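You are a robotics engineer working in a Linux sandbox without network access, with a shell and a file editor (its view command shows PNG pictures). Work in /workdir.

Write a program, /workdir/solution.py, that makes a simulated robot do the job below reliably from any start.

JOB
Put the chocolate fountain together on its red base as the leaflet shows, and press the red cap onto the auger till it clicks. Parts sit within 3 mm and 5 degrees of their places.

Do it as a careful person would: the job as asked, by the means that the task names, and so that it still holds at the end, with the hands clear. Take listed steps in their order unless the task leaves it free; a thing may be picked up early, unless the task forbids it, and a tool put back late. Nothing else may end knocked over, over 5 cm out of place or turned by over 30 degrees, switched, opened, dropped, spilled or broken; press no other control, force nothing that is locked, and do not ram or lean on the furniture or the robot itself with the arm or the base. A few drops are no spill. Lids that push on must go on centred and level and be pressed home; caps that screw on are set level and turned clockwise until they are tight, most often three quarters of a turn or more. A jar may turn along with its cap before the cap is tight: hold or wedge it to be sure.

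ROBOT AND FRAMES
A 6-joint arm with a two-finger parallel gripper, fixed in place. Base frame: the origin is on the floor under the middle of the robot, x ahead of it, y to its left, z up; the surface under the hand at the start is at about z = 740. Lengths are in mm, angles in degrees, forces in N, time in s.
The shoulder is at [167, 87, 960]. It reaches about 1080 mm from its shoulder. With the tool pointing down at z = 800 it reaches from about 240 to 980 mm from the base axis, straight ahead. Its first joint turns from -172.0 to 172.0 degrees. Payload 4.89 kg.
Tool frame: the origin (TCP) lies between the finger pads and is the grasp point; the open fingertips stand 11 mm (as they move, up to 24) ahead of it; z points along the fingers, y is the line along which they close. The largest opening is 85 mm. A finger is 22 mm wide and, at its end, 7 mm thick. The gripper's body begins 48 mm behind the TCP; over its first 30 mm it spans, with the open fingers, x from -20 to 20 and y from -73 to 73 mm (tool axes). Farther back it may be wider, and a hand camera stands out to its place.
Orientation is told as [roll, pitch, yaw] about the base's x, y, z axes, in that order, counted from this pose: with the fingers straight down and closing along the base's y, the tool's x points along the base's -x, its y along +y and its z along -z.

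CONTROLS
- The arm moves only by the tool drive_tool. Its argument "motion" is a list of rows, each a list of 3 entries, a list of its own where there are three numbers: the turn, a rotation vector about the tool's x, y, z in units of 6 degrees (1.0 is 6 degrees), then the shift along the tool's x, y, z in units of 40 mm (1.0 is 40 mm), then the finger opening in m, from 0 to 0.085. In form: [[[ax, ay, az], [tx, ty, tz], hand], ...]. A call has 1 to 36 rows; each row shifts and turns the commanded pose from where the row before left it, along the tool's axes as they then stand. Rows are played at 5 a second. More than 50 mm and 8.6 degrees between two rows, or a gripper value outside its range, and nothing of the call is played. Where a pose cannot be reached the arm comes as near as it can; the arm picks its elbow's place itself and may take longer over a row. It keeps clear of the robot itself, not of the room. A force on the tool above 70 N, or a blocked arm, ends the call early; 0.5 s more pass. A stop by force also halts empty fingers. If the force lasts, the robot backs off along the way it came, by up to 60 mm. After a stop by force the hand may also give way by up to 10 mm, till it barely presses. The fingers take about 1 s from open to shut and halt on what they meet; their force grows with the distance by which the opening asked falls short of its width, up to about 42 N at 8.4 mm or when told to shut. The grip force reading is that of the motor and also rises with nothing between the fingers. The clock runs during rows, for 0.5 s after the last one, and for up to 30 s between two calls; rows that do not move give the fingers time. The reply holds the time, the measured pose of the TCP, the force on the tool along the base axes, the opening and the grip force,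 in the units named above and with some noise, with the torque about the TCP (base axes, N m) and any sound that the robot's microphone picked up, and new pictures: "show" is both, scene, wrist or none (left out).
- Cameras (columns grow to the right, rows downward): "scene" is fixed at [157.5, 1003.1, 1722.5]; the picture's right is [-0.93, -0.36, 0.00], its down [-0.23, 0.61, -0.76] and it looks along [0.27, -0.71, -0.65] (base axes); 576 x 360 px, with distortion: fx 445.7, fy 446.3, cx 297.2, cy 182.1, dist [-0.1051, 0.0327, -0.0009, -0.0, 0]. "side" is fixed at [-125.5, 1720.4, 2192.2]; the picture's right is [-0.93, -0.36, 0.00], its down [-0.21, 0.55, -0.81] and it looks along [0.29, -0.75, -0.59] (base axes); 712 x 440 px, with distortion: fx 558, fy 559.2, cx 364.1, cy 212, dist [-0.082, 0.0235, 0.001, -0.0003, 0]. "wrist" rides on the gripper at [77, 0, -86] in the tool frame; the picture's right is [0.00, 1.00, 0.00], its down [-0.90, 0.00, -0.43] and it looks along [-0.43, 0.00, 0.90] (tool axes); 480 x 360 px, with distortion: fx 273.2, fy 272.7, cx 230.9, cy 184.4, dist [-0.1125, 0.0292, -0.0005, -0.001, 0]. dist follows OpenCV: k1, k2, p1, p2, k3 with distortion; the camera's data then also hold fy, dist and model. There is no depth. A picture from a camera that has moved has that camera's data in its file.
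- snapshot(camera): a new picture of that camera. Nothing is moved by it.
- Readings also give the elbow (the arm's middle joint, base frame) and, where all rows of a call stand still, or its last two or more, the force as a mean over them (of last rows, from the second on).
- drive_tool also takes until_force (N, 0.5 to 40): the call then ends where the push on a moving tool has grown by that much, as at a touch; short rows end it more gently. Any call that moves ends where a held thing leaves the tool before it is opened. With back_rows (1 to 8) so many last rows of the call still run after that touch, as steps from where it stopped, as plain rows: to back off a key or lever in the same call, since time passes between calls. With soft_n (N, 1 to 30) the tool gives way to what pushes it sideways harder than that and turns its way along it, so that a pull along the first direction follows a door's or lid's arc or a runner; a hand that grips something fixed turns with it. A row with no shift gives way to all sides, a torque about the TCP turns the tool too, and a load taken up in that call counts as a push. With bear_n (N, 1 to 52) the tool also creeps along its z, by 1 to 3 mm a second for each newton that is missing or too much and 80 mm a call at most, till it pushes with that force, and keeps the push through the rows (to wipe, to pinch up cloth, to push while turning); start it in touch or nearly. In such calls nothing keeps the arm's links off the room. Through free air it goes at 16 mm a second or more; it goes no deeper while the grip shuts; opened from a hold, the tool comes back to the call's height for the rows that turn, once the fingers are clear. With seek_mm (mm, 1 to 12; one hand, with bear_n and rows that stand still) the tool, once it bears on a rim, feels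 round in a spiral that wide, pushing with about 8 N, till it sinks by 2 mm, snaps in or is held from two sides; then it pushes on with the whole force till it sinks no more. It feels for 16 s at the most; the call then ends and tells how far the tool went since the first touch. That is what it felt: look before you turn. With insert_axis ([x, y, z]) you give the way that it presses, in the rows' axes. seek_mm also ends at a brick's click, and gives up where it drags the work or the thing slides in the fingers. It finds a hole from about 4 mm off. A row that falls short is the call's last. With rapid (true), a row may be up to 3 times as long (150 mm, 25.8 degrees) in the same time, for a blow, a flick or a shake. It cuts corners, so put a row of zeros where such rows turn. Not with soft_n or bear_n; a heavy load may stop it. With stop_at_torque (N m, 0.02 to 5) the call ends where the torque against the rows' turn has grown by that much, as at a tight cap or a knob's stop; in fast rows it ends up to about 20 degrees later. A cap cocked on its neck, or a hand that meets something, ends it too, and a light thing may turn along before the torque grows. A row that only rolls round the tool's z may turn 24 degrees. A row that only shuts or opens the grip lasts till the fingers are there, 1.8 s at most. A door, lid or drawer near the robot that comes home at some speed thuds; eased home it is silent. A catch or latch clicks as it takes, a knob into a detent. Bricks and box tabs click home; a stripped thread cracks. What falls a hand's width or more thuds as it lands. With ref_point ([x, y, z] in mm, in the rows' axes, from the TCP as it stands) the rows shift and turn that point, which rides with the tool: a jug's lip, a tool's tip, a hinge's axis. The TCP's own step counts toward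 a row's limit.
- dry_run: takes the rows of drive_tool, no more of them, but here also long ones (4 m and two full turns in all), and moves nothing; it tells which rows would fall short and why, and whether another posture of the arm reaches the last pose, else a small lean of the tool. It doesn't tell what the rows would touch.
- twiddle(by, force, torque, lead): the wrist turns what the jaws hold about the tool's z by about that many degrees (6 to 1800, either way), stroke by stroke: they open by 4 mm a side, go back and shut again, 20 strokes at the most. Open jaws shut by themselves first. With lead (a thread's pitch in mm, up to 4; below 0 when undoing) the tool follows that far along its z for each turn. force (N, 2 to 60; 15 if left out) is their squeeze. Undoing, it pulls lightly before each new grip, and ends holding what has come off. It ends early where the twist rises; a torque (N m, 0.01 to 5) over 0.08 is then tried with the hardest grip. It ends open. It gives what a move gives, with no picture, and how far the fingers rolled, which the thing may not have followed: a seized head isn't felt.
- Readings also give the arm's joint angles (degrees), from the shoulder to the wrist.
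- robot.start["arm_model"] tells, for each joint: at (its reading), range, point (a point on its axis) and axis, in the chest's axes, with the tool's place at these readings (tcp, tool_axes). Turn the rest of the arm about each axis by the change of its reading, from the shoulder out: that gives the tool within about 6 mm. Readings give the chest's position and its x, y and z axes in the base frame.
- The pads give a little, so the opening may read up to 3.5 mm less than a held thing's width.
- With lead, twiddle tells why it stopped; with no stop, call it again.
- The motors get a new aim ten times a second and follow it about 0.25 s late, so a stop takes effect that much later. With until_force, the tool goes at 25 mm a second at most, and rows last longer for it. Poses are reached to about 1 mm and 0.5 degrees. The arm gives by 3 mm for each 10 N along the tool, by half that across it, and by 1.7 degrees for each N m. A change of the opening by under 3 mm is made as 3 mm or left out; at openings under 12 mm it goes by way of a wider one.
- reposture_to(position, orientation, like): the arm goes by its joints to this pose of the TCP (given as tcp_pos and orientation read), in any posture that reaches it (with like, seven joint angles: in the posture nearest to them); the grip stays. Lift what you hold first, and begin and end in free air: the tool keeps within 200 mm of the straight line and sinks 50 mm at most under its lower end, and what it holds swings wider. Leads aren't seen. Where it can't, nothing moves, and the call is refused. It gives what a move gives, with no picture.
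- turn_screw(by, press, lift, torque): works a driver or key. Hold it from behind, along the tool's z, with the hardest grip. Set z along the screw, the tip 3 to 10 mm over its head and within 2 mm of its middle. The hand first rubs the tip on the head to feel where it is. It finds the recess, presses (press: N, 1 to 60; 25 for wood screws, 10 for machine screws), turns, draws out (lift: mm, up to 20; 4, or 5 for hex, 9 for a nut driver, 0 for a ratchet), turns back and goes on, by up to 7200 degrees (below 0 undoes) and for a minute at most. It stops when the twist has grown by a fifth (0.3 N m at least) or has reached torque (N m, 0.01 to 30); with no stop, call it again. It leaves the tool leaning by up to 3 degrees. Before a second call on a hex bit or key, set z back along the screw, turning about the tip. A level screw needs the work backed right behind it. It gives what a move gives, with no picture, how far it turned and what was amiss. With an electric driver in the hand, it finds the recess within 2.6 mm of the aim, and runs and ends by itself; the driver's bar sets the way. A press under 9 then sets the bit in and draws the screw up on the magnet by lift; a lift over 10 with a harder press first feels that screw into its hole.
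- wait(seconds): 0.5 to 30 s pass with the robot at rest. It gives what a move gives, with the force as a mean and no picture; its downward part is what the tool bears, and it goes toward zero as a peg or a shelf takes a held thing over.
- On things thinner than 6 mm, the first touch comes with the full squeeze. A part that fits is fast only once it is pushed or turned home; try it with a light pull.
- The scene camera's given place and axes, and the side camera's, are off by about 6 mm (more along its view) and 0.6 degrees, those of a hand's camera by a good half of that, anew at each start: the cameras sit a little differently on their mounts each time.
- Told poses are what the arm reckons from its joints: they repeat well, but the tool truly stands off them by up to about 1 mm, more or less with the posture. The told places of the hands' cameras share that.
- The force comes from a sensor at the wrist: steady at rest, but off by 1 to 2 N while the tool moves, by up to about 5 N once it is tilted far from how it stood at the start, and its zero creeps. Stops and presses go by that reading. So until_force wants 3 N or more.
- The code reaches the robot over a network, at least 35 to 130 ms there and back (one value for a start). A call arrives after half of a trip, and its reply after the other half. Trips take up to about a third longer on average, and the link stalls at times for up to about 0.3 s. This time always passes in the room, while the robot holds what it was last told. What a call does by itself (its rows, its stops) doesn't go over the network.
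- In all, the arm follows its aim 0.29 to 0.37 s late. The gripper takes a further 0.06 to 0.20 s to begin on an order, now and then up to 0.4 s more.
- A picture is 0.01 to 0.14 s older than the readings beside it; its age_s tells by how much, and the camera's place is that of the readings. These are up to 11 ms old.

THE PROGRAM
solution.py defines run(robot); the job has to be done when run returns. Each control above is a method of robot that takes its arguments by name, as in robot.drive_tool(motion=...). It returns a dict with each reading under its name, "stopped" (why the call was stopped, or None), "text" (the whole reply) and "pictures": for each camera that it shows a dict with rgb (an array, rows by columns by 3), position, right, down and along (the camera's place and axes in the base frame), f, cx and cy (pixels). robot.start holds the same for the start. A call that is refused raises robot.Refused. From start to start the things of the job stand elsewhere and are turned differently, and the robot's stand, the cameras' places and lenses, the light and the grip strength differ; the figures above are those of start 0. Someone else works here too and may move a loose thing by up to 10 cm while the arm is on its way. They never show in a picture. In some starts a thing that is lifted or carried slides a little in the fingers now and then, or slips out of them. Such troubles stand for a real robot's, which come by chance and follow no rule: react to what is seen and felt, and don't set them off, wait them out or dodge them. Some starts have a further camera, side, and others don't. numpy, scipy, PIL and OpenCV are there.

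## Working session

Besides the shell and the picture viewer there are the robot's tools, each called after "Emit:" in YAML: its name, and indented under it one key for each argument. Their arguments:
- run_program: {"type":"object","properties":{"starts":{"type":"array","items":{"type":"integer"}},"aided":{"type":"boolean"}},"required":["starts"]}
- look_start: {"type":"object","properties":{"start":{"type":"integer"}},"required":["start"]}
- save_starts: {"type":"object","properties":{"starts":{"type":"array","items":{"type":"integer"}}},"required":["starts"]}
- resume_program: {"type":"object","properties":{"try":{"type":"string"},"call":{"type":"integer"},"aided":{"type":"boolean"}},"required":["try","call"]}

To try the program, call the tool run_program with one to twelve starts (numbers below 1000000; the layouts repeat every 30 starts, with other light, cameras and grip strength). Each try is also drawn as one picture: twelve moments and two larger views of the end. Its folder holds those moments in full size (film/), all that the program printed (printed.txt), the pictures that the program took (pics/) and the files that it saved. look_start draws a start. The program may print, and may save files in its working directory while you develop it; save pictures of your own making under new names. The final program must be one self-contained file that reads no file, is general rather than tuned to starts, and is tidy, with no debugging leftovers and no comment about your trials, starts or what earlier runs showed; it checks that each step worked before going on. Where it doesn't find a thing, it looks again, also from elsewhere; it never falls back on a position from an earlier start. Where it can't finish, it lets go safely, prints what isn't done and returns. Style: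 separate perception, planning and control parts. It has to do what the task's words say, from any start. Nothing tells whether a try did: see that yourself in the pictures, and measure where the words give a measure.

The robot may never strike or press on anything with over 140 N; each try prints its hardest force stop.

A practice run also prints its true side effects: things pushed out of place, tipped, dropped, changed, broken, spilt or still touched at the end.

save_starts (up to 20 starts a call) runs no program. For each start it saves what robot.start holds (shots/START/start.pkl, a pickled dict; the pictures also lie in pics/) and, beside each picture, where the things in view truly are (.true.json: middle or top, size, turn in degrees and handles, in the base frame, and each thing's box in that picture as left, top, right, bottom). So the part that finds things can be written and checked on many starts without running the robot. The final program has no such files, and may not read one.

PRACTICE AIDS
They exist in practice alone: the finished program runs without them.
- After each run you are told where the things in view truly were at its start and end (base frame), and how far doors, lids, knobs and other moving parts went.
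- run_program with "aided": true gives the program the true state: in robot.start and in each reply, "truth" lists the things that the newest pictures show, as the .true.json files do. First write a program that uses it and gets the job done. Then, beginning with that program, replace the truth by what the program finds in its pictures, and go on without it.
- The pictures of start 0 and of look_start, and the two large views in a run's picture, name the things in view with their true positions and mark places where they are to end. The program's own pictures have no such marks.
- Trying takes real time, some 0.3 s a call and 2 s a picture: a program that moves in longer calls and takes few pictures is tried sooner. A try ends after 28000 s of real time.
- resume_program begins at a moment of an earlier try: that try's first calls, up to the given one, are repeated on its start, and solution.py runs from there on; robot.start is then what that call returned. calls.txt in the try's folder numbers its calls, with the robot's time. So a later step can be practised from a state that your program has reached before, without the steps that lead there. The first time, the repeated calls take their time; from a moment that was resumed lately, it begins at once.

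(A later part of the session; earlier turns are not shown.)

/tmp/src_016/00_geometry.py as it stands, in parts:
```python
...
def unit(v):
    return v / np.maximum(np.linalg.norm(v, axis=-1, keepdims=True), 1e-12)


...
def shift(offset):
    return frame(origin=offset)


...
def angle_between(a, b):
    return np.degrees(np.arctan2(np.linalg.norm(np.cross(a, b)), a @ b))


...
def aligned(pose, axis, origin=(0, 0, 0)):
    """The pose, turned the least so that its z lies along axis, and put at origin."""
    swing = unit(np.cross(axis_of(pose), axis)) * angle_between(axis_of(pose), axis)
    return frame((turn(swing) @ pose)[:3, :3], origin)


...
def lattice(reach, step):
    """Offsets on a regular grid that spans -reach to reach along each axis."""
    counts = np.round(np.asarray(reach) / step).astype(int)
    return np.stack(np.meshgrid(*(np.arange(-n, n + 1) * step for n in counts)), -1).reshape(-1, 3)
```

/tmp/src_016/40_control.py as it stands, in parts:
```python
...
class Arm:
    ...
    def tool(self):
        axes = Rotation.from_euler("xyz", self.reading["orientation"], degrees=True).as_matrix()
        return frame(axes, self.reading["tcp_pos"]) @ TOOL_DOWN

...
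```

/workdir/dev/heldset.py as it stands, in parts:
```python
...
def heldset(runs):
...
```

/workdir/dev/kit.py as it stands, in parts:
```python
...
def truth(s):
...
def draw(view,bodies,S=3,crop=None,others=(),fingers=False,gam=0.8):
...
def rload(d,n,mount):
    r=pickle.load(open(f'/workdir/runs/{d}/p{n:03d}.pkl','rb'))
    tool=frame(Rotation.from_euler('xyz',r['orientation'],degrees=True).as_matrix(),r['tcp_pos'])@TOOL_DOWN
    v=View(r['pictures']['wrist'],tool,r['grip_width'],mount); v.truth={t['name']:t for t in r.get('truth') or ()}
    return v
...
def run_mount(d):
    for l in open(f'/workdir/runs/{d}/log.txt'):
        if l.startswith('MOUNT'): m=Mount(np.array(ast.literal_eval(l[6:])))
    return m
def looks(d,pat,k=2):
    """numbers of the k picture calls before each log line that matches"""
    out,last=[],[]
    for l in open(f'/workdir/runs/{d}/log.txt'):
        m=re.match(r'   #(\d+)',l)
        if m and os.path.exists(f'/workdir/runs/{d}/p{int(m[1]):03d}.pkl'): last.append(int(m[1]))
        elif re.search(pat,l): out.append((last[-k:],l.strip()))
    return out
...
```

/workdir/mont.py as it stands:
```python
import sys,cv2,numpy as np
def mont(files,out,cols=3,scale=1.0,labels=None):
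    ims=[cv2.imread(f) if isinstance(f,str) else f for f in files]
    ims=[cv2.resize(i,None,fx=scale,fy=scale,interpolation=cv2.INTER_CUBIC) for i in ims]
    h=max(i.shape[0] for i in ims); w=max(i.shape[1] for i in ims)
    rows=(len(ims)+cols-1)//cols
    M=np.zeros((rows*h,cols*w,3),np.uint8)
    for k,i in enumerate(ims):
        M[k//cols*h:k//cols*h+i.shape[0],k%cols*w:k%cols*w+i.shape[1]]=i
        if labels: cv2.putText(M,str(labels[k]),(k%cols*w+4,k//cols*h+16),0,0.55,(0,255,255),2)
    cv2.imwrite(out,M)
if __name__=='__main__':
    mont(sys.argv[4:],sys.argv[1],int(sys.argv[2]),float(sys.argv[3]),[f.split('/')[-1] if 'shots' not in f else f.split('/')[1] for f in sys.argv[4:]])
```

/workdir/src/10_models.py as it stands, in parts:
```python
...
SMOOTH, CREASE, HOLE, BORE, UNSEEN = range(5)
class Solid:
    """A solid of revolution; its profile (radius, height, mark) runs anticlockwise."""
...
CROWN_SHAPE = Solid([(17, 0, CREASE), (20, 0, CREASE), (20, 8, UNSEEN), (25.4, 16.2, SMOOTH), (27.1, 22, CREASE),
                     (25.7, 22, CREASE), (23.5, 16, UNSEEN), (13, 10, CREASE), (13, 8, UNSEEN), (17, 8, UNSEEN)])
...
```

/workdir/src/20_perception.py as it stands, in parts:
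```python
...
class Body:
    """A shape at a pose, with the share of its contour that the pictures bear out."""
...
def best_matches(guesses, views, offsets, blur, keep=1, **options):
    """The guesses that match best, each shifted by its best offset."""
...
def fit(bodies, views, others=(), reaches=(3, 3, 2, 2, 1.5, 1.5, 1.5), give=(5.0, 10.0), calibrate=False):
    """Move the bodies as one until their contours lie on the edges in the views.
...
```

```bash
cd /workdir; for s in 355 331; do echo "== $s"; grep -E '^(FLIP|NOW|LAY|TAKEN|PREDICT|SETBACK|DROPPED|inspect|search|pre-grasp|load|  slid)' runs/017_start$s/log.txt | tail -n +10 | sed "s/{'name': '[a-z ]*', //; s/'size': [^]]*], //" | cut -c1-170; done
```

```text
== 355
inspect middle tier [650.35 -13.45 765.44] [-0. -0.  1.] [0.62 0.69] moved [0.21 0.12 0.97]
FLIP middle tier 0.37 120
pre-grasp 0.66 [ 0.01  0.02 -0.17] slant [-0.82  0.   -0.57] 0.23
  slid/swung 0.59 0.65
  slid 0.59
load [-0.6  0.  -0.8] 0.0
search middle tier [(0.17, array([979.,  36., 774.]), 25), (0.53, array([693., -43., 765.]), 178)]
inspect middle tier [693.99 -42.34 765.12] [ 0.01 -0.   -1.  ] [0.56 0.61] moved [0.84 0.42 0.46]
inspect middle tier [693.96 -42.19 764.96] [ 0.01 -0.01 -1.  ] [0.62 0.58] moved [-0.03  0.15 -0.16]
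NOW middle tier 179.28 'centre': [694.0, -42.0, 764.0], 'yaw': 123.0, 'tilt': 180, 'foot_top_z': [749.0, 779.0]}
LAY OUT [763.26 -89.24 794.45] 45.0
pre-grasp 0.56 [-0.    0.07  0.17] slant [-0.   -0.69  0.72] 0.74
SETBACK the fingers did not close on the middle tier
inspect middle tier [694.85 -43.12 764.84] [ 0.01 -0.   -1.  ] [0.59 0.62] moved [ 0.89 -1.   -0.3 ]
NOW middle tier 179.37 'centre': [695.0, -43.0, 764.0], 'yaw': 122.0, 'tilt': 180, 'foot_top_z': [749.0, 779.0]}
LAY OUT [763.26 -89.24 794.45] 45.0
pre-grasp 0.57 [-0.03  0.02  0.14] slant [-0.   -0.69  0.72] 0.76
SETBACK the fingers did not close on the middle tier
inspect middle tier [695.07 -43.53 764.76] [ 0.   -0.01 -1.  ] [0.57 0.63] moved [ 0.25 -0.42 -0.21]
NOW middle tier 179.29 'centre': [695.0, -44.0, 764.0], 'yaw': 122.0, 'tilt': 180, 'foot_top_z': [749.0, 779.0]}
LAY OUT [763.26 -89.24 794.45] 45.0
pre-grasp 0.56 [-0.1   0.12  0.42] slant [-0.   -0.69  0.72] 0.74
SETBACK the fingers did not close on the middle tier
inspect middle tier [695.42 -43.97 764.87] [ 0.01 -0.01 -1.  ] [0.57 0.64] moved [ 0.45 -0.57 -0.31]
NOW middle tier 179.29 'centre': [695.0, -44.0, 764.0], 'yaw': 122.0, 'tilt': 180, 'foot_top_z': [749.0, 779.0]}
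LAY OUT [763.26 -89.24 794.45] 45.0
pre-grasp 0.55 [-0.06  0.12  0.28] slant [-0.   -0.69  0.72] 0.75
SETBACK the fingers did not close on the middle tier
inspect large tier [ 661.4  -194.56  765.45] [-0.  0.  1.] [0.68 0.65] moved [-0.14 -0.24  0.86]
FLIP large tier 0.16 130
pre-grasp 0.67 [0.01 0.1  0.34] slant [-0.82  0.   -0.57] 0.31
  slid/swung 0.56 0.62
  slid 0.56
load [-0.3  0.  -0.4] 0.0
search large tier [(0.16, array([ 685., -189.,  772.]), 8), (0.56, array([ 685., -190.,  765.]), 179)]
inspect large tier [ 685.42 -190.12  765.03] [ 0.  0. -1.] [0.74 0.69] moved [0.51 0.03 0.5 ]
inspect large tier [ 685.39 -190.1   764.81] [ 0.  0. -1.] [0.68 0.7 ] moved [-0.03  0.02 -0.23]
NOW large tier 179.66 'centre': [685.0, -190.0, 764.0], 'yaw': -113.0, 'tilt': 180, 'foot_top_z': [749.0, 779.0]}
LAY OUT [ 682.84 -168.82  802.2 ] 45.0
pre-grasp 0.6 [ 0.03  0.03 -0.22] slant [0.   0.75 0.66] 0.81
SETBACK the fingers did not close on the large tier
inspect large tier [ 684.66 -189.63  764.69] [ 0.01  0.   -1.  ] [0.69 0.72] moved [-0.76  0.44  0.11]
NOW large tier 179.52 'centre': [684.0, -190.0, 764.0], 'yaw': -113.0, 'tilt': 180, 'foot_top_z': [749.0, 779.0]}
LAY OUT [ 682.84 -168.82  802.2 ] 45.0
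pre-grasp 0.57 [ 0.02  0.04 -0.07] slant [0.   0.75 0.66] 0.83
TAKEN 7.1
  slid/swung 0.13 0.21
  slid 0.13
PREDICT [ 677.07 -195.99  752.17]
inspect large tier [ 669.85 -188.12  757.84] [0.01 0.03 1.  ] [0.25 0.32] moved [-7.22  7.87  5.66]
SETBACK the large tier is not where it was
search large tier [(0.57, array([ 671., -185.,  764.]), 0), (0.57, array([ 671., -185.,  764.]), 0)]
inspect large tier [ 672.08 -184.98  765.5 ] [0.   0.01 1.  ] [0.65 0.61] moved [ 0.63 -0.26  1.41]
NOW large tier 0.71 'centre': [672.0, -185.0, 764.0], 'yaw': 158.0, 'tilt': 0, 'foot_top_z': [749.0, 779.0]}
inspect small tier [ 834.73 -151.69  765.76] [-0.01  0.    1.  ] [0.63 0.6 ] moved [ 0.86 -0.63  0.48]
FLIP small tier 0.3 120
pre-grasp 0.63 [-0.04 -0.02 -0.03] slant [-0.82  0.   -0.57] 1.92
SETBACK there is no place for the small tier
  slid/swung 0.49 0.62
  slid 0.49
load [-0.41  0.   -0.29] 0.0
inspect small tier [ 834.89 -151.27  765.71] [-0.01 -0.    1.  ] [0.62 0.62] moved [-0.09  0.25  0.31]
FLIP small tier 0.42 120
pre-grasp 0.61 [-0.   -0.03 -0.11] slant [-0.82  0.   -0.57] 1.89
  slid/swung 0.61 0.62
  slid 0.61
load [ 0.08  0.   -1.  ] 0.0
search small tier [(0.13, array([981.,  32., 767.]), 21), (0.53, array([803., -71., 774.]), 126)]
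inspect small tier [803.75 -70.62 775.7 ] [-0.09 -0.8  -0.59] [0.75 0.52] moved [0.74 0.53 1.8 ]
FLIP small tier 126.05 130
pre-grasp 0.53 [ 0.01 -0.55 -0.35] slant [-0.91  0.   -0.42] 1.23
  slid/swung 0.33 0.48
  slid 0.33
load [0. 0. 0.] 0.0
search small tier [(0.12, array([977.,  39., 763.]), 13), (0.51, array([ 841., -128.,  774.]), 126)]
inspect small tier [ 841.98 -127.59  775.15] [-0.09 -0.79 -0.6 ] [0.67 0.54] moved [ 0.69 -0.07  1.29]
FLIP small tier 127.11 130
pre-grasp 0.54 [-0.01 -0.07  0.16] slant [-0.91  0.   -0.42] 1.23
  slid/swung 0.32 0.45
  slid 0.32
load [-1.81  0.    0.86] 0.0
search small tier [(0.18, array([800., -73., 769.]), 8), (0.56, array([798., -68., 774.]), 126)]
inspect small tier [799.45 -67.72 775.27] [ 0.03 -0.81 -0.59] [0.75 0.53] moved [1.07 0.24 1.17]
NOW small tier 125.87 'centre': [799.0, -68.0, 774.0], 'yaw': -20.0, 'tilt': 126, 'foot_top_z': [723.0, 826.0]}
inspect crown [894.89  22.08 761.9 ] [-0.01  0.01  1.  ] [0.72 0.64] moved [ 1.05 -0.04  0.97]
FLIP crown 0.64 110
pre-grasp 0.43 [-0.02  0.04 -0.16] slant [-0.71  0.   -0.71] 0.73
  slid/swung 0.63 0.7
  slid 0.63
load [-0.22  0.   -0.45] 0.0
search crown [(0.57, array([852., -85., 760.]), 0), (0.57, array([852., -85., 760.]), 0)]
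inspect crown [852.95 -85.12 762.06] [-0.  0.  1.] [0.64 0.72] moved [1.03 0.22 1.92]
FLIP crown 0.25 110
pre-grasp 0.5 [-0.02 -0.01 -0.06] slant [-0.57  0.   -0.82] 6.03
  slid/swung 0.58 0.61
  slid 0.58
load [-0.29  0.   -0.41] 0.0
search crown [(0.56, array([ 852., -125.,  760.]), 1), (0.56, array([ 852., -125.,  760.]), 1)]
inspect crown [ 859.23 -132.81  768.51] [-0.13 -0.08  0.99] [0.01 0.03] moved [ 7.54 -7.46  8.23]
SETBACK the crown is not where it was
search crown [(0.54, array([ 808., -186.,  760.]), 0), (0.54, array([ 808., -186.,  760.]), 0)]
inspect crown [ 808.76 -185.98  761.35] [-0.    0.01  1.  ] [0.58 0.68] moved [1.15 0.2  1.34]
FLIP crown 0.6 120
pre-grasp 0.54 [-0.03  0.05  0.03] slant [-0.71  0.   -0.71] 1.57
  slid/swung 0.65 0.7
  slid 0.65
load [-0.35  0.   -0.35] 0.0
search crown [(0.13, array([979.,  39., 757.]), 20), (0.5, array([ 840., -192.,  763.]), 173)]
inspect crown [ 840.8  -191.59  762.67] [-0.02 -0.02 -1.  ] [0.39 0.38] moved [ 0.83  0.07 -0.66]
inspect crown [ 840.66 -191.55  763.19] [ 0.12 -0.08 -0.99] [0.42 0.4 ] moved [-0.14  0.05  0.53]
NOW crown 171.64 'centre': [840.0, -192.0, 760.0], 'yaw': 91.0, 'tilt': 180, 'foot_top_z': [749.0, 771.0]}
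LAY OUT [ 842.84 -169.66  771.46] 72.0
pre-grasp 0.18 [-0.05 -0.04 -0.09] slant [ 0.71 -0.    0.71] 1.24
SETBACK the crown has moved
search crown [(0.12, array([979.,  42., 757.]), 20), (0.47, array([ 840., -194.,  762.]), 176)]
inspect crown [ 840.96 -191.45  763.21] [ 0.17  0.01 -0.99] [0.39 0.43] moved [0.6  2.07 1.22]
NOW crown 170.08 'centre': [840.0, -192.0, 760.0], 'yaw': 91.0, 'tilt': 180, 'foot_top_z': [749.0, 771.0]}
LAY OUT [ 842.84 -169.66  771.46] 72.0
pre-grasp 0.26 [-0.07  0.06  0.36] slant [ 0.71 -0.    0.71] 1.54
TAKEN 41.1
  slid/swung 0.16 0.22
  slid 0.16
PREDICT [ 843.21 -169.21  771.09]
inspect crown [ 844.72 -167.53  773.19] [0.26 0.86 0.45] [0.42 0.62] moved [1.5  1.68 2.1 ]
NOW crown 63.32 'centre': [844.0, -167.0, 772.0], 'yaw': 6.0, 'tilt': 64, 'foot_top_z': [733.0, 811.0]}
== 331
inspect middle tier [ 652.89 -152.    764.32] [-0. -0.  1.] [0.62 0.68] moved [ 0.87 -0.12 -1.6 ]
FLIP middle tier 0.11 120
pre-grasp 0.61 [0.01 0.01 0.03] slant [-0.82  0.   -0.57] 0.26
  slid/swung 0.61 0.66
  slid 0.61
load [ 0.08  0.   -1.  ] 0.0
search middle tier [(0.19, array([962., -59., 773.]), 23), (0.4, array([ 676., -152.,  767.]), 171)]
inspect middle tier [ 676.14 -150.5   763.64] [ 0.02 -0.   -1.  ] [0.65 0.62] moved [-0.22  1.08 -3.58]
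inspect middle tier [ 676.28 -150.45  763.57] [ 0.02 -0.01 -1.  ] [0.64 0.61] moved [ 0.14  0.05 -0.07]
NOW middle tier 178.75 'centre': [676.0, -151.0, 764.0], 'yaw': 94.0, 'tilt': 180, 'foot_top_z': [749.0, 779.0]}
LAY OUT [666.29 -67.77 797.07] 52.0
pre-grasp 0.52 [ 0.03  0.12 -0.08] slant [0.   0.69 0.72] 1.03
SETBACK the fingers did not close on the middle tier
inspect middle tier [ 675.28 -149.61  763.98] [ 0.   -0.01 -1.  ] [0.62 0.64] moved [-1.02  0.72  0.49]
NOW middle tier 179.58 'centre': [675.0, -150.0, 764.0], 'yaw': 95.0, 'tilt': 180, 'foot_top_z': [749.0, 779.0]}
LAY OUT [ 664.58 -127.74  797.07] 52.0
pre-grasp 0.49 [ 0.02  0.07 -0.24] slant [0.   0.69 0.72] 0.89
SETBACK the fingers did not close on the middle tier
inspect middle tier [ 675.04 -149.24  763.58] [ 0.01 -0.   -1.  ] [0.65 0.64] moved [-0.26  0.3  -0.17]
NOW middle tier 179.22 'centre': [675.0, -149.0, 764.0], 'yaw': 95.0, 'tilt': 180, 'foot_top_z': [749.0, 779.0]}
LAY OUT [ 664.58 -127.74  797.07] 52.0
pre-grasp 0.57 [0.05 0.11 0.05] slant [0.   0.69 0.72] 0.95
TAKEN 7.6
  slid/swung 0.17 0.2
  slid 0.17
PREDICT [ 659.74 -157.28  752.49]
inspect middle tier [ 654.33 -149.68  760.78] [0.03 0.15 0.99] [0.32 0.36] moved [-5.4   7.6   8.29]
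NOW middle tier 8.56 'centre': [655.0, -148.0, 764.0], 'yaw': -50.0, 'tilt': 0, 'foot_top_z': [749.0, 779.0]}
inspect large tier [ 626.98 -318.89  755.32] [-0.08  0.09  0.99] [0.06 0.04] moved [ 4.46 -7.25 -7.61]
SETBACK the large tier is not where it was
search large tier [(0.56, array([ 606., -347.,  760.]), 5), (0.56, array([ 606., -347.,  760.]), 5)]
search cap [(0.47, array([937., 166., 750.]), 90), (0.47, array([937., 166., 750.]), 90)]
inspect large tier [ 606.28 -346.72  760.71] [-0.04 -0.07  1.  ] [0.65 0.61] moved [0.27 0.43 0.74]
FLIP large tier 4.72 130
pre-grasp 0.6 [-0.03 -0.05 -0.3 ] slant [-0.82  0.   -0.57] 0.31
  slid/swung 0.56 0.57
  slid 0.56
load [-0.28  0.   -0.41] 0.0
search large tier [(0.15, array([957., -59., 773.]), 19), (0.64, array([ 740., -271.,  765.]), 179)]
inspect large tier [ 740.07 -271.02  763.51] [ 0. -0. -1.] [0.78 0.68] moved [ 0.12  0.05 -1.01]
inspect large tier [ 740.15 -270.76  763.44] [ 0.  0. -1.] [0.7  0.75] moved [ 0.08  0.25 -0.06]
NOW large tier 179.78 'centre': [740.0, -271.0, 764.0], 'yaw': 123.0, 'tilt': 180, 'foot_top_z': [749.0, 779.0]}
LAY OUT [ 741.14 -249.97  802.22] 45.0
pre-grasp 0.56 [-0.03 -0.07  0.14] slant [-0.   -0.75  0.66] 0.94
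SETBACK the fingers did not close on the large tier
inspect large tier [ 739.45 -270.84  763.74] [ 0.    0.01 -1.  ] [0.76 0.7 ] moved [-0.67 -0.01  0.16]
NOW large tier 179.66 'centre': [739.0, -271.0, 764.0], 'yaw': 122.0, 'tilt': 180, 'foot_top_z': [749.0, 779.0]}
LAY OUT [ 741.14 -249.97  802.22] 45.0
pre-grasp 0.55 [-0.02 -0.03  0.06] slant [-0.   -0.75  0.66] 0.89
SETBACK the fingers did not close on the large tier
inspect large tier [ 738.71 -271.42  763.66] [ 0.  0. -1.] [0.75 0.7 ] moved [-0.71 -0.56 -0.14]
NOW large tier 179.87 'centre': [738.0, -272.0, 764.0], 'yaw': 121.0, 'tilt': 180, 'foot_top_z': [749.0, 779.0]}
LAY OUT [ 741.14 -249.97  802.22] 45.0
pre-grasp 0.53 [ 0.   -0.    0.12] slant [-0.   -0.75  0.66] 0.9
TAKEN 7.2
  slid/swung 0.13 0.22
  slid 0.13
PREDICT [ 733.13 -277.7   751.35]
inspect large tier [ 733.29 -270.1   761.58] [0.12 0.07 0.99] [0.33 0.37] moved [ 0.16  7.6  10.24]
NOW large tier 8.33 'centre': [736.0, -269.0, 764.0], 'yaw': -64.0, 'tilt': 0, 'foot_top_z': [749.0, 779.0]}
inspect small tier [ 893.88 -241.01  762.3 ] [ 0.18 -0.    0.98] [0.74 0.68] moved [ 1.02 -0.28 -0.11]
FLIP small tier 10.27 120
pre-grasp 0.69 [ 0.01 -0.12 -0.27] slant [ 0.97  0.   -0.26] 1.75
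  slid/swung 0.73 0.73
  slid 0.73
load [ 0.77  0.   -0.64] 0.0
search small tier [(0.12, array([963., -58., 763.]), 12), (0.44, array([714., 228., 774.]), 125)]
inspect small tier [714.42 228.81 773.69] [-0.78 -0.21 -0.58] [0.55 0.64] moved [ 0.29  0.64 -0.72]
FLIP small tier 125.71 130
pre-grasp 0.33 [-0.03  0.03  0.1 ] slant [1. 0. 0.] 0.3
SETBACK the small tier did not come up
DROPPED at [714.23 229.02 814.09]
search small tier [(0.2, array([686., 222., 771.]), 11), (0.46, array([687., 221., 766.]), 175)]
inspect small tier [687.35 221.7  763.46] [-0.   -0.01 -1.  ] [0.64 0.64] moved [ 0.63  0.28 -2.07]
inspect small tier [687.21 221.64 763.41] [-0.   -0.01 -1.  ] [0.63 0.6 ] moved [-0.14 -0.06 -0.06]
NOW small tier 179.64 'centre': [687.0, 221.0, 764.0], 'yaw': -171.0, 'tilt': 180, 'foot_top_z': [749.0, 779.0]}
```

```bash
cd /workdir && for s in 355 331; do grep -A9 'LAY OUT' runs/017_start$s/log.txt | grep -E "until_force|TAKEN| 3  |LAY" | cut -c1-175 ; done; grep -A14 TAKEN runs/017_start355/log.txt | head -16 | cut -c1-175; cat > /tmp/a.py <<'EOF'
exec(open('/workdir/dev/kit.py').read())
ims=[]
for d in ('017_start355','017_start331'):
    m=run_mount(d)
    for ns,l in looks(d,'PREDICT',3):
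        for n in (ns[0],ns[2]):
            v=rload(d,n,m); ims.append(v.rgb[:,:,::-1].copy()); print(d,n,[(k,t['centre'],t['tilt']) for k,t in v.truth.items() if t['centre'][2]>790 and ('tier' in k or 'crown' in k)])
mont(ims,'v/a.png',4,1.0)
EOF
python /tmp/a.py
```

```text
LAY OUT [763.26 -89.24 794.45] 45.0
   #41 172.4 14 {'until_force': 5.0} [728.6, -83.7, 785.5] [43.3, -0.2, 40.3] F [0.3, -0.5, -0.6] w 20.4  
   #42 174.2 3  [728.5, -83.7, 786.8] [43.8, -0.2, 40.3] F [-0.8, 1.3, 2.3] w 9.5  
   #43 175.9 3  [729.2, -84.3, 786.0] [43.3, -0.2, 40.3] F [0.1, -0.5, -0.4] w 20.4  
LAY OUT [763.26 -89.24 794.45] 45.0
   #56 215.5 14 {'until_force': 5.0} [727.7, -85.2, 785.7] [43.3, 0.1, 38.4] F [-0.1, -0.3, -0.9] w 20.1  
   #57 217.4 3  [727.6, -85.7, 787.0] [43.8, 0.1, 38.3] F [1.4, -1.5, 3.3] w 10.0  
   #58 219.8 3  [727.5, -85.6, 787.9] [44.1, 0.0, 38.3] F [0.9, 0.2, -0.9] w 20.1  
LAY OUT [763.26 -89.24 794.45] 45.0
   #71 259.7 14 {'until_force': 5.0} [721.3, -89.9, 784.7] [43.2, 0.2, 29.7] F [-0.4, -0.7, -0.4] w 20.1  
   #72 261.6 3  [721.4, -89.5, 786.5] [44.0, 0.1, 29.8] F [-1.1, 1.3, 2.8] w 10.4  
   #73 263.1 3  [721.5, -89.6, 784.4] [43.5, 0.1, 29.8] F [-0.3, -0.3, -1.3] w 20.1  
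LAY OUT [763.26 -89.24 794.45] 45.0
   #86 303.1 14 {'until_force': 5.0} [730.4, -84.9, 784.9] [43.4, 0.4, 40.7] F [0.1, -0.1, -1.2] w 20.1  
   #87 305.0 3  [730.1, -84.6, 786.2] [44.0, 0.4, 40.7] F [-0.3, 0.6, 2.4] w 9.5  
   #88 306.9 3  [730.1, -84.5, 785.4] [43.5, 0.0, 40.7] F [-0.4, 0.3, -0.8] w 20.4  
LAY OUT [ 682.84 -168.82  802.2 ] 45.0
   #125 434.0 14 {'until_force': 5.0} [642.4, -140.9, 784.1] [-48.6, -0.3, 41.9] F [-0.7, -0.4, 0.6] w 20.1  
   #126 435.9 3  [642.0, -140.7, 786.2] [-49.5, -0.3, 41.9] F [-0.5, 0.5, 4.6] w 10.0  
   #127 437.4 3  [641.9, -140.7, 784.2] [-49.0, -0.4, 41.9] F [0.3, -0.2, 1.2] w 20.1  
LAY OUT [ 682.84 -168.82  802.2 ] 45.0
   #140 479.3 14 {'until_force': 5.0} [634.2, -146.9, 784.5] [-48.7, -0.6, 48.8] F [-0.5, -0.5, 0.4] w 20.4  
   #141 481.1 3  [634.7, -146.8, 786.2] [-49.5, -0.4, 48.9] F [1.2, -1.5, 4.5] w 8.8  
TAKEN 7.1
   #143 483.9 3  [634.7, -146.7, 824.6] [-48.8, -0.6, 48.9] F [-0.1, -1.0, -0.7] w 7.1  
   #145 491.9 3  [684.4, -229.2, 873.9] [86.5, 10.4, -3.2] F [-1.3, -1.5, -1.3] w 7.1  
LAY OUT [ 842.84 -169.66  771.46] 72.0
LAY OUT [ 842.84 -169.66  771.46] 72.0
   #349 1216.5 14 {'until_force': 5.0} [829.2, -200.8, 788.0] [-11.3, -51.3, 55.9] F [-0.6, -2.8, 0.8] w 54.1  
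   #350 1218.4 3  [829.1, -200.8, 788.2] [-11.4, -51.4, 56.0] F [-0.7, -3.0, 1.0] w 41.1  
TAKEN 41.1
   #352 1221.2 3  [828.9, -200.8, 828.1] [-11.3, -51.4, 55.9] F [-0.4, -1.9, -0.2] w 41.1  
   #354 1228.7 3  [836.9, -197.1, 814.5] [6.5, 62.4, -96.4] F [-0.1, -2.1, -0.1] w 41.1  
LAY OUT [666.29 -67.77 797.07] 52.0
   #41 172.5 14 {'until_force': 5.0} [634.2, -116.5, 781.9] [-45.2, -0.5, 51.4] F [1.5, -0.8, 0.8] w 20.4  
   #42 174.2 3  [635.0, -117.1, 783.9] [-45.7, -0.5, 51.3] F [3.0, -2.6, 4.8] w 9.2  
   #43 176.7 3  [635.2, -117.2, 784.2] [-45.8, -0.5, 51.3] F [2.2, -1.6, 0.2] w 19.6  
LAY OUT [ 664.58 -127.74  797.07] 52.0
   #56 218.6 14 {'until_force': 5.0} [639.7, -108.6, 783.9] [-44.3, 0.0, 41.0] F [1.4, -0.7, 0.6] w 20.0  
   #57 220.3 3  [639.9, -108.8, 785.1] [-44.6, 0.0, 41.0] F [1.2, -0.9, 2.8] w 10.0  
   #58 222.0 3  [640.0, -109.2, 784.1] [-44.1, 0.1, 41.0] F [1.1, -0.6, 0.0] w 20.0  
LAY OUT [ 664.58 -127.74  797.07] 52.0
   #71 264.0 14 {'until_force': 5.0} [634.4, -114.6, 782.4] [-44.7, -0.4, 49.1] F [1.6, -1.7, 0.7] w 20.4  
   #72 265.6 3  [634.9, -114.9, 783.7] [-45.3, -0.3, 49.1] F [2.7, -1.7, 3.7] w 8.8  
TAKEN 7.6
   #74 268.4 3  [634.4, -114.7, 822.3] [-44.7, -0.4, 49.1] F [1.9, -0.9, -1.2] w 7.6  
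   #76 275.8 3  [670.0, -176.8, 866.3] [84.7, 11.7, -1.1] F [0.1, -2.1, 2.0] w 7.6  
LAY OUT [ 741.14 -249.97  802.22] 45.0
   #122 449.6 14 {'until_force': 5.0} [677.8, -248.3, 782.1] [49.0, -0.1, -110.2] F [3.0, -2.1, 1.0] w 20.0  
   #123 451.3 3  [678.5, -248.6, 784.2] [49.6, -0.3, -110.1] F [5.0, -2.0, 4.6] w 10.0  
   #124 453.1 3  [678.6, -248.3, 783.6] [49.8, -0.3, -110.0] F [3.1, -1.9, 0.8] w 20.0  
LAY OUT [ 741.14 -249.97  802.22] 45.0
   #137 496.7 14 {'until_force': 5.0} [678.2, -251.5, 782.9] [48.9, 0.5, -108.4] F [3.9, -2.4, 0.5] w 20.4  
   #138 498.4 3  [678.3, -251.4, 784.3] [49.4, 0.3, -108.2] F [4.4, -1.3, 3.4] w 9.6  
   #139 500.1 3  [678.2, -251.5, 783.2] [48.9, 0.5, -108.2] F [4.0, -2.0, 0.3] w 20.0  
LAY OUT [ 741.14 -249.97  802.22] 45.0
   #152 542.7 14 {'until_force': 5.0} [675.6, -254.8, 782.5] [49.1, 0.0, -104.1] F [3.1, -2.4, 1.7] w 20.0  
   #153 544.3 3  [675.9, -255.1, 784.1] [49.9, 0.3, -104.0] F [4.4, -2.2, 4.5] w 8.8  
TAKEN 7.2
   #155 547.1 3  [675.9, -255.2, 822.4] [49.2, 0.4, -104.1] F [3.4, -2.0, -0.9] w 7.2  
   #157 555.3 3  [722.6, -306.5, 875.0] [-85.6, 0.2, 161.2] F [2.0, -3.3, 2.0] w 7.2  
    log('LAY OUT', goal.middle, angle_between(goal.axis, Z))
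TAKEN 7.1
   #143 483.9 3  [634.7, -146.7, 824.6] [-48.8, -0.6, 48.9] F [-0.1, -1.0, -0.7] w 7.1  
   #144 490.6 29  [684.4, -229.3, 873.8] [86.6, 10.4, -3.2] F [-1.0, -1.8, -1.5] w 7.1  
   #145 491.9 3  [684.4, -229.2, 873.9] [86.5, 10.4, -3.2] F [-1.3, -1.5, -1.3] w 7.1  
  slid/swung 0.13 0.21
  slid 0.13
   #146 493.3 1  [685.3, -228.7, 873.8] [87.2, 10.4, -3.1] F [-1.5, -1.8, -2.1] w 7.1  
   #147 496.8 14 {'until_force': 5.0} [686.0, -229.3, 821.0] [87.2, 10.3, -3.1] F [-0.6, -2.5, -0.8] w 7.1  
   #148 498.3 3  [686.0, -229.4, 820.9] [87.2, 10.3, -3.1] F [-1.0, -2.5, -0.2] w 14.5  
   #149 501.6 13  [650.5, -303.6, 804.2] [54.8, 5.6, -17.7] F [-0.7, -1.6, -0.4] w 30.4  
PREDICT [ 677.07 -195.99  752.17]
   #150 504.1 9  [692.1, -254.3, 876.9] [23.2, 2.7, -12.9] F [0.3, -1.0, -1.0] w 85.2  
   #151 506.7 9  [720.9, -155.4, 877.0] [-22.9, 2.6, -19.5] F [0.5, 0.3, -0.6] w 85.2  
inspect large tier [ 669.85 -188.12  757.84] [0.01 0.03 1.  ] [0.25 0.32] moved [-7.22  7.87  5.66]
SETBACK the large tier is not where it was
--
017_start355 143 [('large tier', [682.0, -188.0, 792.0], 168)]
017_start355 145 [('large tier', [684.0, -162.0, 852.0], 34)]
017_start355 352 [('fountain crown', [841.0, -192.0, 800.0], 180)]
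017_start355 354 [('fountain crown', [844.0, -167.0, 812.0], 65)]
017_start331 74 [('middle tier', [673.0, -148.0, 796.0], 171)]
017_start331 76 [('middle tier', [667.0, -124.0, 845.0], 43)]
017_start331 155 [('large tier', [736.0, -271.0, 791.0], 168)]
017_start331 157 [('large tier', [743.0, -244.0, 853.0], 33)]
```

View /workdir/v/a.png

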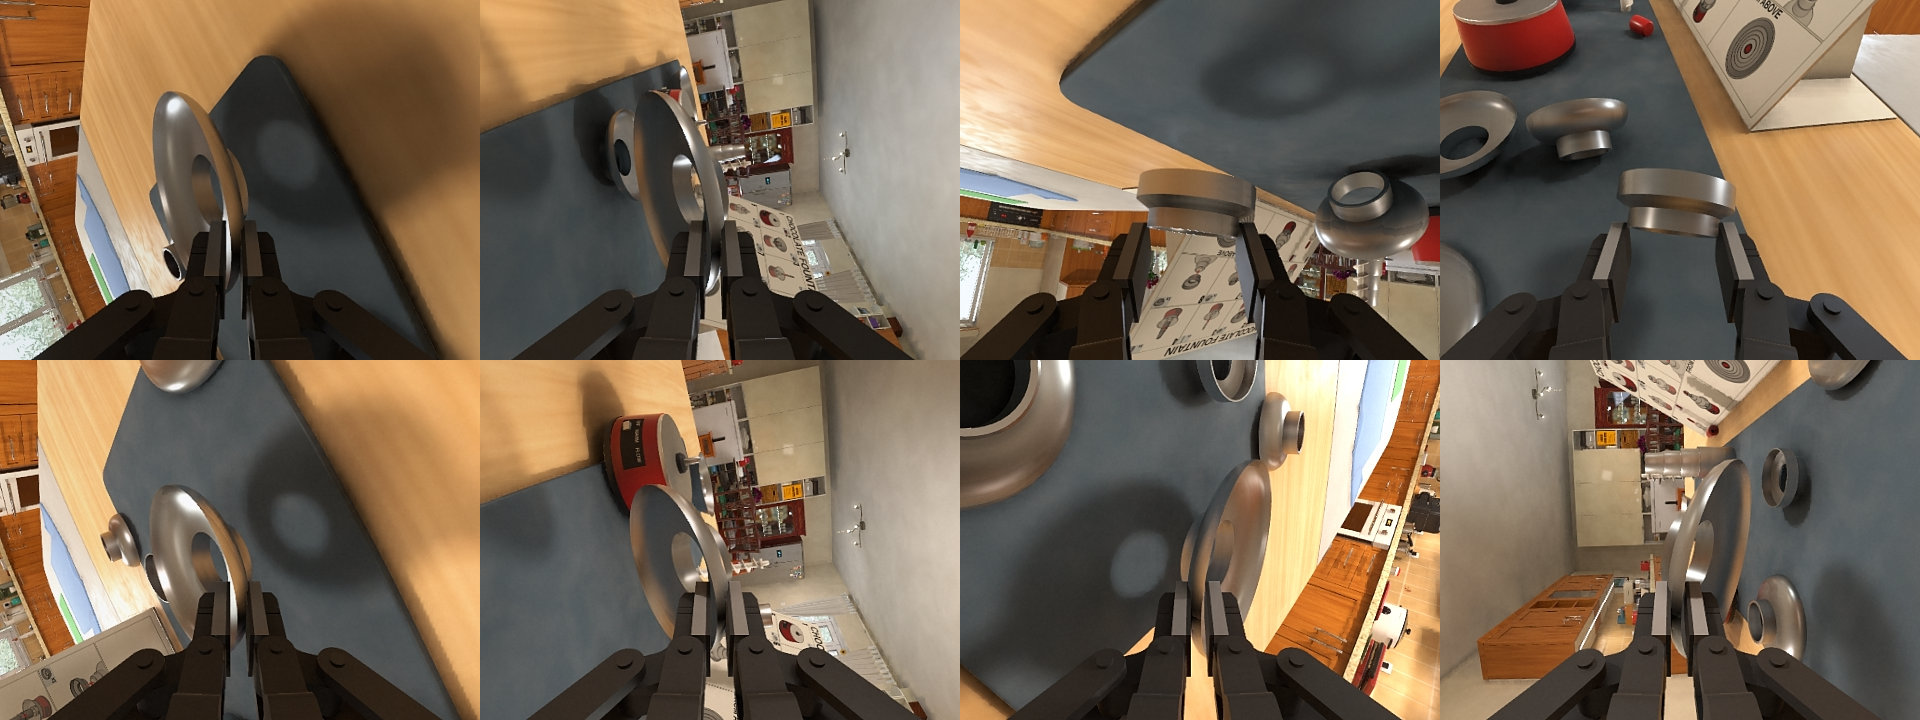

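```bash
cd /workdir && cat > /tmp/a.py <<'EOF'
exec(open('/workdir/dev/kit.py').read())
d='017_start355'; m=run_mount(d); L=looks(d,'^inspect crown'); print([x[0] for x in L])
ims=[]
for ns,l in (L[-4],L[-2],L[-1]):
    v=re.findall(r'\[([-\d. ]+)\]',l); mid,ax=[np.array(x.split(),float) for x in v[:2]]
    V=[rload(d,n,m) for n in ns]; t=V[0].truth['fountain crown']
    b=Body(CROWN_SHAPE,aligned(np.eye(4),unit(ax),mid)@shift(-CROWN_SHAPE.middle))
    if t['tilt']==180: b=Body(CROWN_SHAPE,shift((*mid[:2],749))@CROWN_SHAPE.flip)
    for v in V: ims.append(draw(v,[b],S=4,crop=60))
for n in (352,354):
    v=rload(d,n,m); ims.append(cv2.resize(v.rgb[140:260,175:295,::-1],None,fx=4,fy=4,interpolation=cv2.INTER_CUBIC))
mont(ims,'v/a.png',4,1.0)
EOF
python /tmp/a.py
```

```text
[[253, 254], [275, 276], [297, 298], [309, 310], [331, 332], [333, 334], [346, 347], [359, 360]]
```

View /workdir/v/a.png

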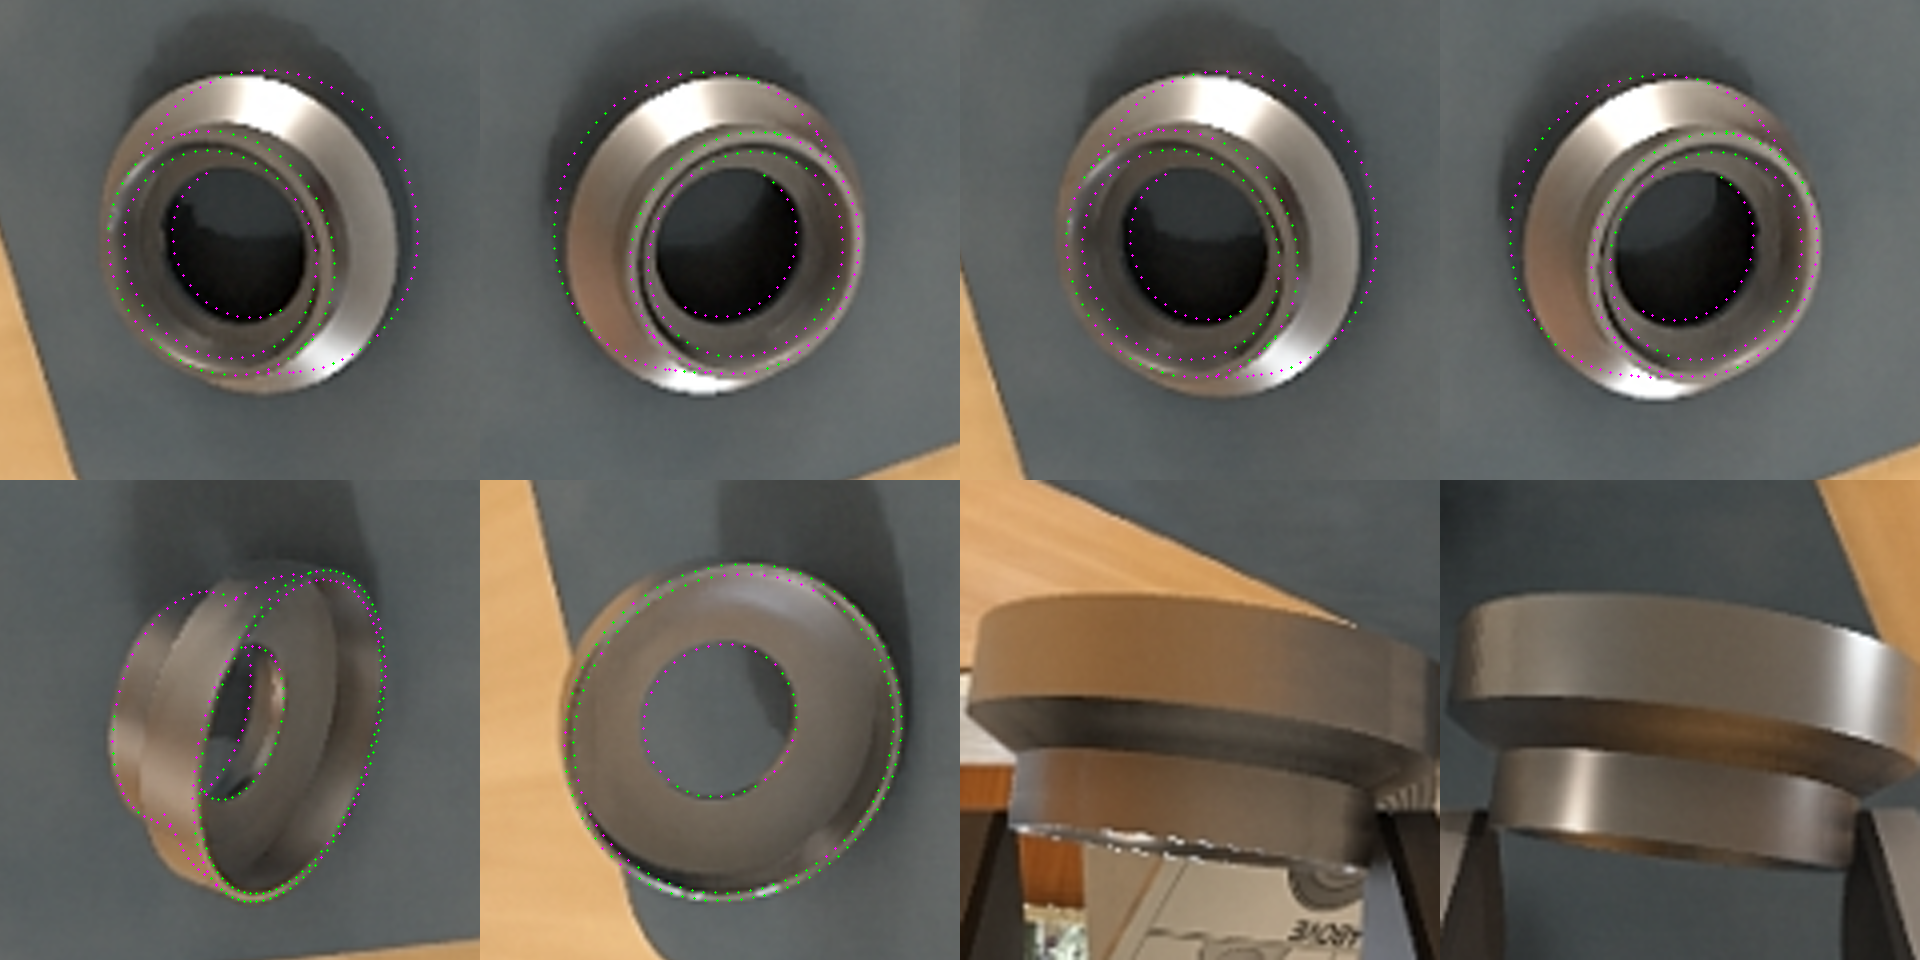

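```bash
cd /workdir && cat > /tmp/a.py <<'EOF'
exec(open('/workdir/dev/heldset.py').read())
from scipy.optimize import minimize
def crown(p,marks=(CREASE,CREASE,UNSEEN)):
    rc,zc,r1,z1,ri,zf,rh,zh,zb,rb=p
    return Solid([(rb,0,CREASE),(rc,0,CREASE),(rc,zc,marks[0]),(r1,z1,marks[1]),(27.1,22,CREASE),(ri,22,CREASE),(ri,zf,marks[2]),(rh,zh,CREASE),(rh,zb,CREASE),(rb,zb,UNSEEN)])
sets=[]
def add(d,ns,l):
    m=run_mount(d); v=re.findall(r'\[([-\d. ]+)\]',l); mid,ax=[np.array(x.split(),float) for x in v[:2]]
    V=[rload(d,n,m) for n in ns]; t=V[0].truth['fountain crown']
    sets.append((V,shift((*mid[:2],749))@CROWN_SHAPE.flip if t['tilt']==180 else aligned(np.eye(4),unit(ax),mid)@shift(-CROWN_SHAPE.middle),t))
d='017_start355'; L=looks(d,'^inspect crown')
for ns,l in (L[0],L[-4],L[-2],L[-1]): add(d,ns,l)
for d in ('016_start331','016_start344'): add(d,*looks(d,'^inspect crown')[0])
d='017_start355'; m=run_mount(d)
for n,tilt in ((352,180),(354,65)):
    v=rload(d,n,m); t=v.truth['fountain crown']; ax=v.tool[:3,:3]@np.array([0.79,0,0.62])
    sets.append(([v],aligned(np.eye(4),ax,t['centre'])@shift(-CROWN_SHAPE.middle),t))
p=np.array([20.5,8,27,13,25.7,14,13,10,8,17.])
def poses(shape):
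    out=[]
    for V,pose,t in sets:
        b=best_matches([Body(shape,pose)],V,lattice((3,3,3),1.0),1.5)[0]; out.append(fit([b],V,reaches=(5,4,3,3,2,2,1.5,1.5))[0])
    return out
B=poses(CROWN_SHAPE); print('old',np.array([b.support for b in B]))
for it in range(4):
    B=poses(crown(p)); print(p,np.array([b.support for b in B]),[(round(angle_between(b.axis,Z)-t['tilt']),(b.middle-t['centre']).round(1).tolist()) for b,(V,_,t) in zip(B,sets)],flush=True)
    def score(q): s=crown(q); return sum(fit([Body(s,b.pose)],V,reaches=(2,1.5),give=(0.3,0.3))[0].support for b,(V,_,_) in zip(B,sets))
    for k in range(len(p)):
        if k==5: continue
        c=[p+np.eye(len(p))[k]*s*(1 if it<2 else 0.4) for s in (-1,-0.5,0,0.5,1)]; p=max(c,key=score)
B=poses(crown(p)); print(p,np.array([b.support for b in B]))
for marks in product((CREASE,UNSEEN),(CREASE,SMOOTH),(CREASE,UNSEEN)): print(marks,np.array([b.support for b in poses(crown(p,marks))]))
ims=[draw(V[0],[b],S=4,crop=60) for b,(V,_,_) in zip(B,sets)]
mont(ims,'v/a.png',4,1.0)
EOF
time python /tmp/a.py
```

```text
old [0.69 0.39 0.41 0.51 0.72 0.64 0.5  0.46]
[20.5  8.  27.  13.  25.7 14.  13.  10.   8.  17. ] [0.61 0.6  0.56 0.54 0.63 0.57 0.57 0.61] [(1, [0.9, 0.1, 1.8]), (-1, [0.8, -0.0, 1.6]), (-1, [1.1, -0.0, 1.3]), (-1, [0.7, -0.6, 1.1]), (1, [-0.2, 0.7, 0.4]), (0, [0.3, 0.8, -0.0]), (-3, [-1.1, -0.1, 1.1]), (0, [0.2, -1.3, 0.9])]
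[20.5  8.  27.  12.  25.7 14.  13.5  9.5  9.  18. ] [0.73 0.67 0.64 0.61 0.76 0.57 0.57 0.74] [(1, [0.9, 0.1, 1.8]), (0, [0.7, 0.0, 1.5]), (0, [1.0, 0.0, 1.2]), (-1, [0.7, -0.4, 1.3]), (1, [-0.2, 0.7, 0.4]), (0, [0.3, 1.0, -0.3]), (-1, [-0.2, -2.3, 1.8]), (0, [0.2, -1.3, 0.9])]
[20.5  8.  27.  12.  25.7 14.  13.5  9.5  9.  19. ] [0.74 0.72 0.68 0.6  0.76 0.57 0.57 0.73] [(1, [0.9, 0.1, 1.8]), (0, [0.7, 0.0, 1.5]), (0, [1.0, -0.0, 1.2]), (-1, [0.7, -0.5, 1.3]), (1, [-0.2, 0.7, 0.4]), (1, [0.2, 1.0, -0.3]), (-2, [-0.3, -2.6, 1.8]), (0, [0.2, -1.3, 0.9])]
[20.5  8.  27.2 12.  25.7 14.  13.3  9.3  9.2 18.8] [0.73 0.75 0.72 0.59 0.76 0.61 0.56 0.72] [(1, [0.9, 0.1, 1.9]), (0, [0.7, 0.0, 1.4]), (0, [1.0, 0.0, 1.1]), (-1, [0.7, -0.4, 1.4]), (1, [-0.2, 0.7, 0.5]), (0, [0.3, 0.9, -0.0]), (-2, [-0.2, -2.7, 1.8]), (0, [0.2, -1.2, 0.9])]
[20.5  8.  27.2 12.  25.7 14.  13.3  9.1  9.2 18.8] [0.74 0.75 0.73 0.6  0.76 0.59 0.56 0.72]
(1, 1, 1) [0.71 0.75 0.73 0.57 0.73 0.57 0.56 0.72]
(1, 1, 4) [0.74 0.75 0.73 0.6  0.76 0.59 0.56 0.72]
(1, 0, 1) [0.71 0.72 0.7  0.57 0.73 0.57 0.65 0.71]
(1, 0, 4) [0.74 0.72 0.7  0.6  0.76 0.59 0.65 0.71]
(4, 1, 1) [0.71 0.74 0.72 0.57 0.73 0.57 0.66 0.7 ]
(4, 1, 4) [0.74 0.74 0.72 0.6  0.76 0.59 0.66 0.7 ]
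(4, 0, 1) [0.71 0.71 0.69 0.57 0.73 0.57 0.64 0.68]
(4, 0, 4) [0.74 0.71 0.69 0.6  0.76 0.59 0.64 0.68]<string>:125: RuntimeWarning: invalid value encountered in divide

real	0m15.598s
user	0m15.698s
sys	0m0.080s
```

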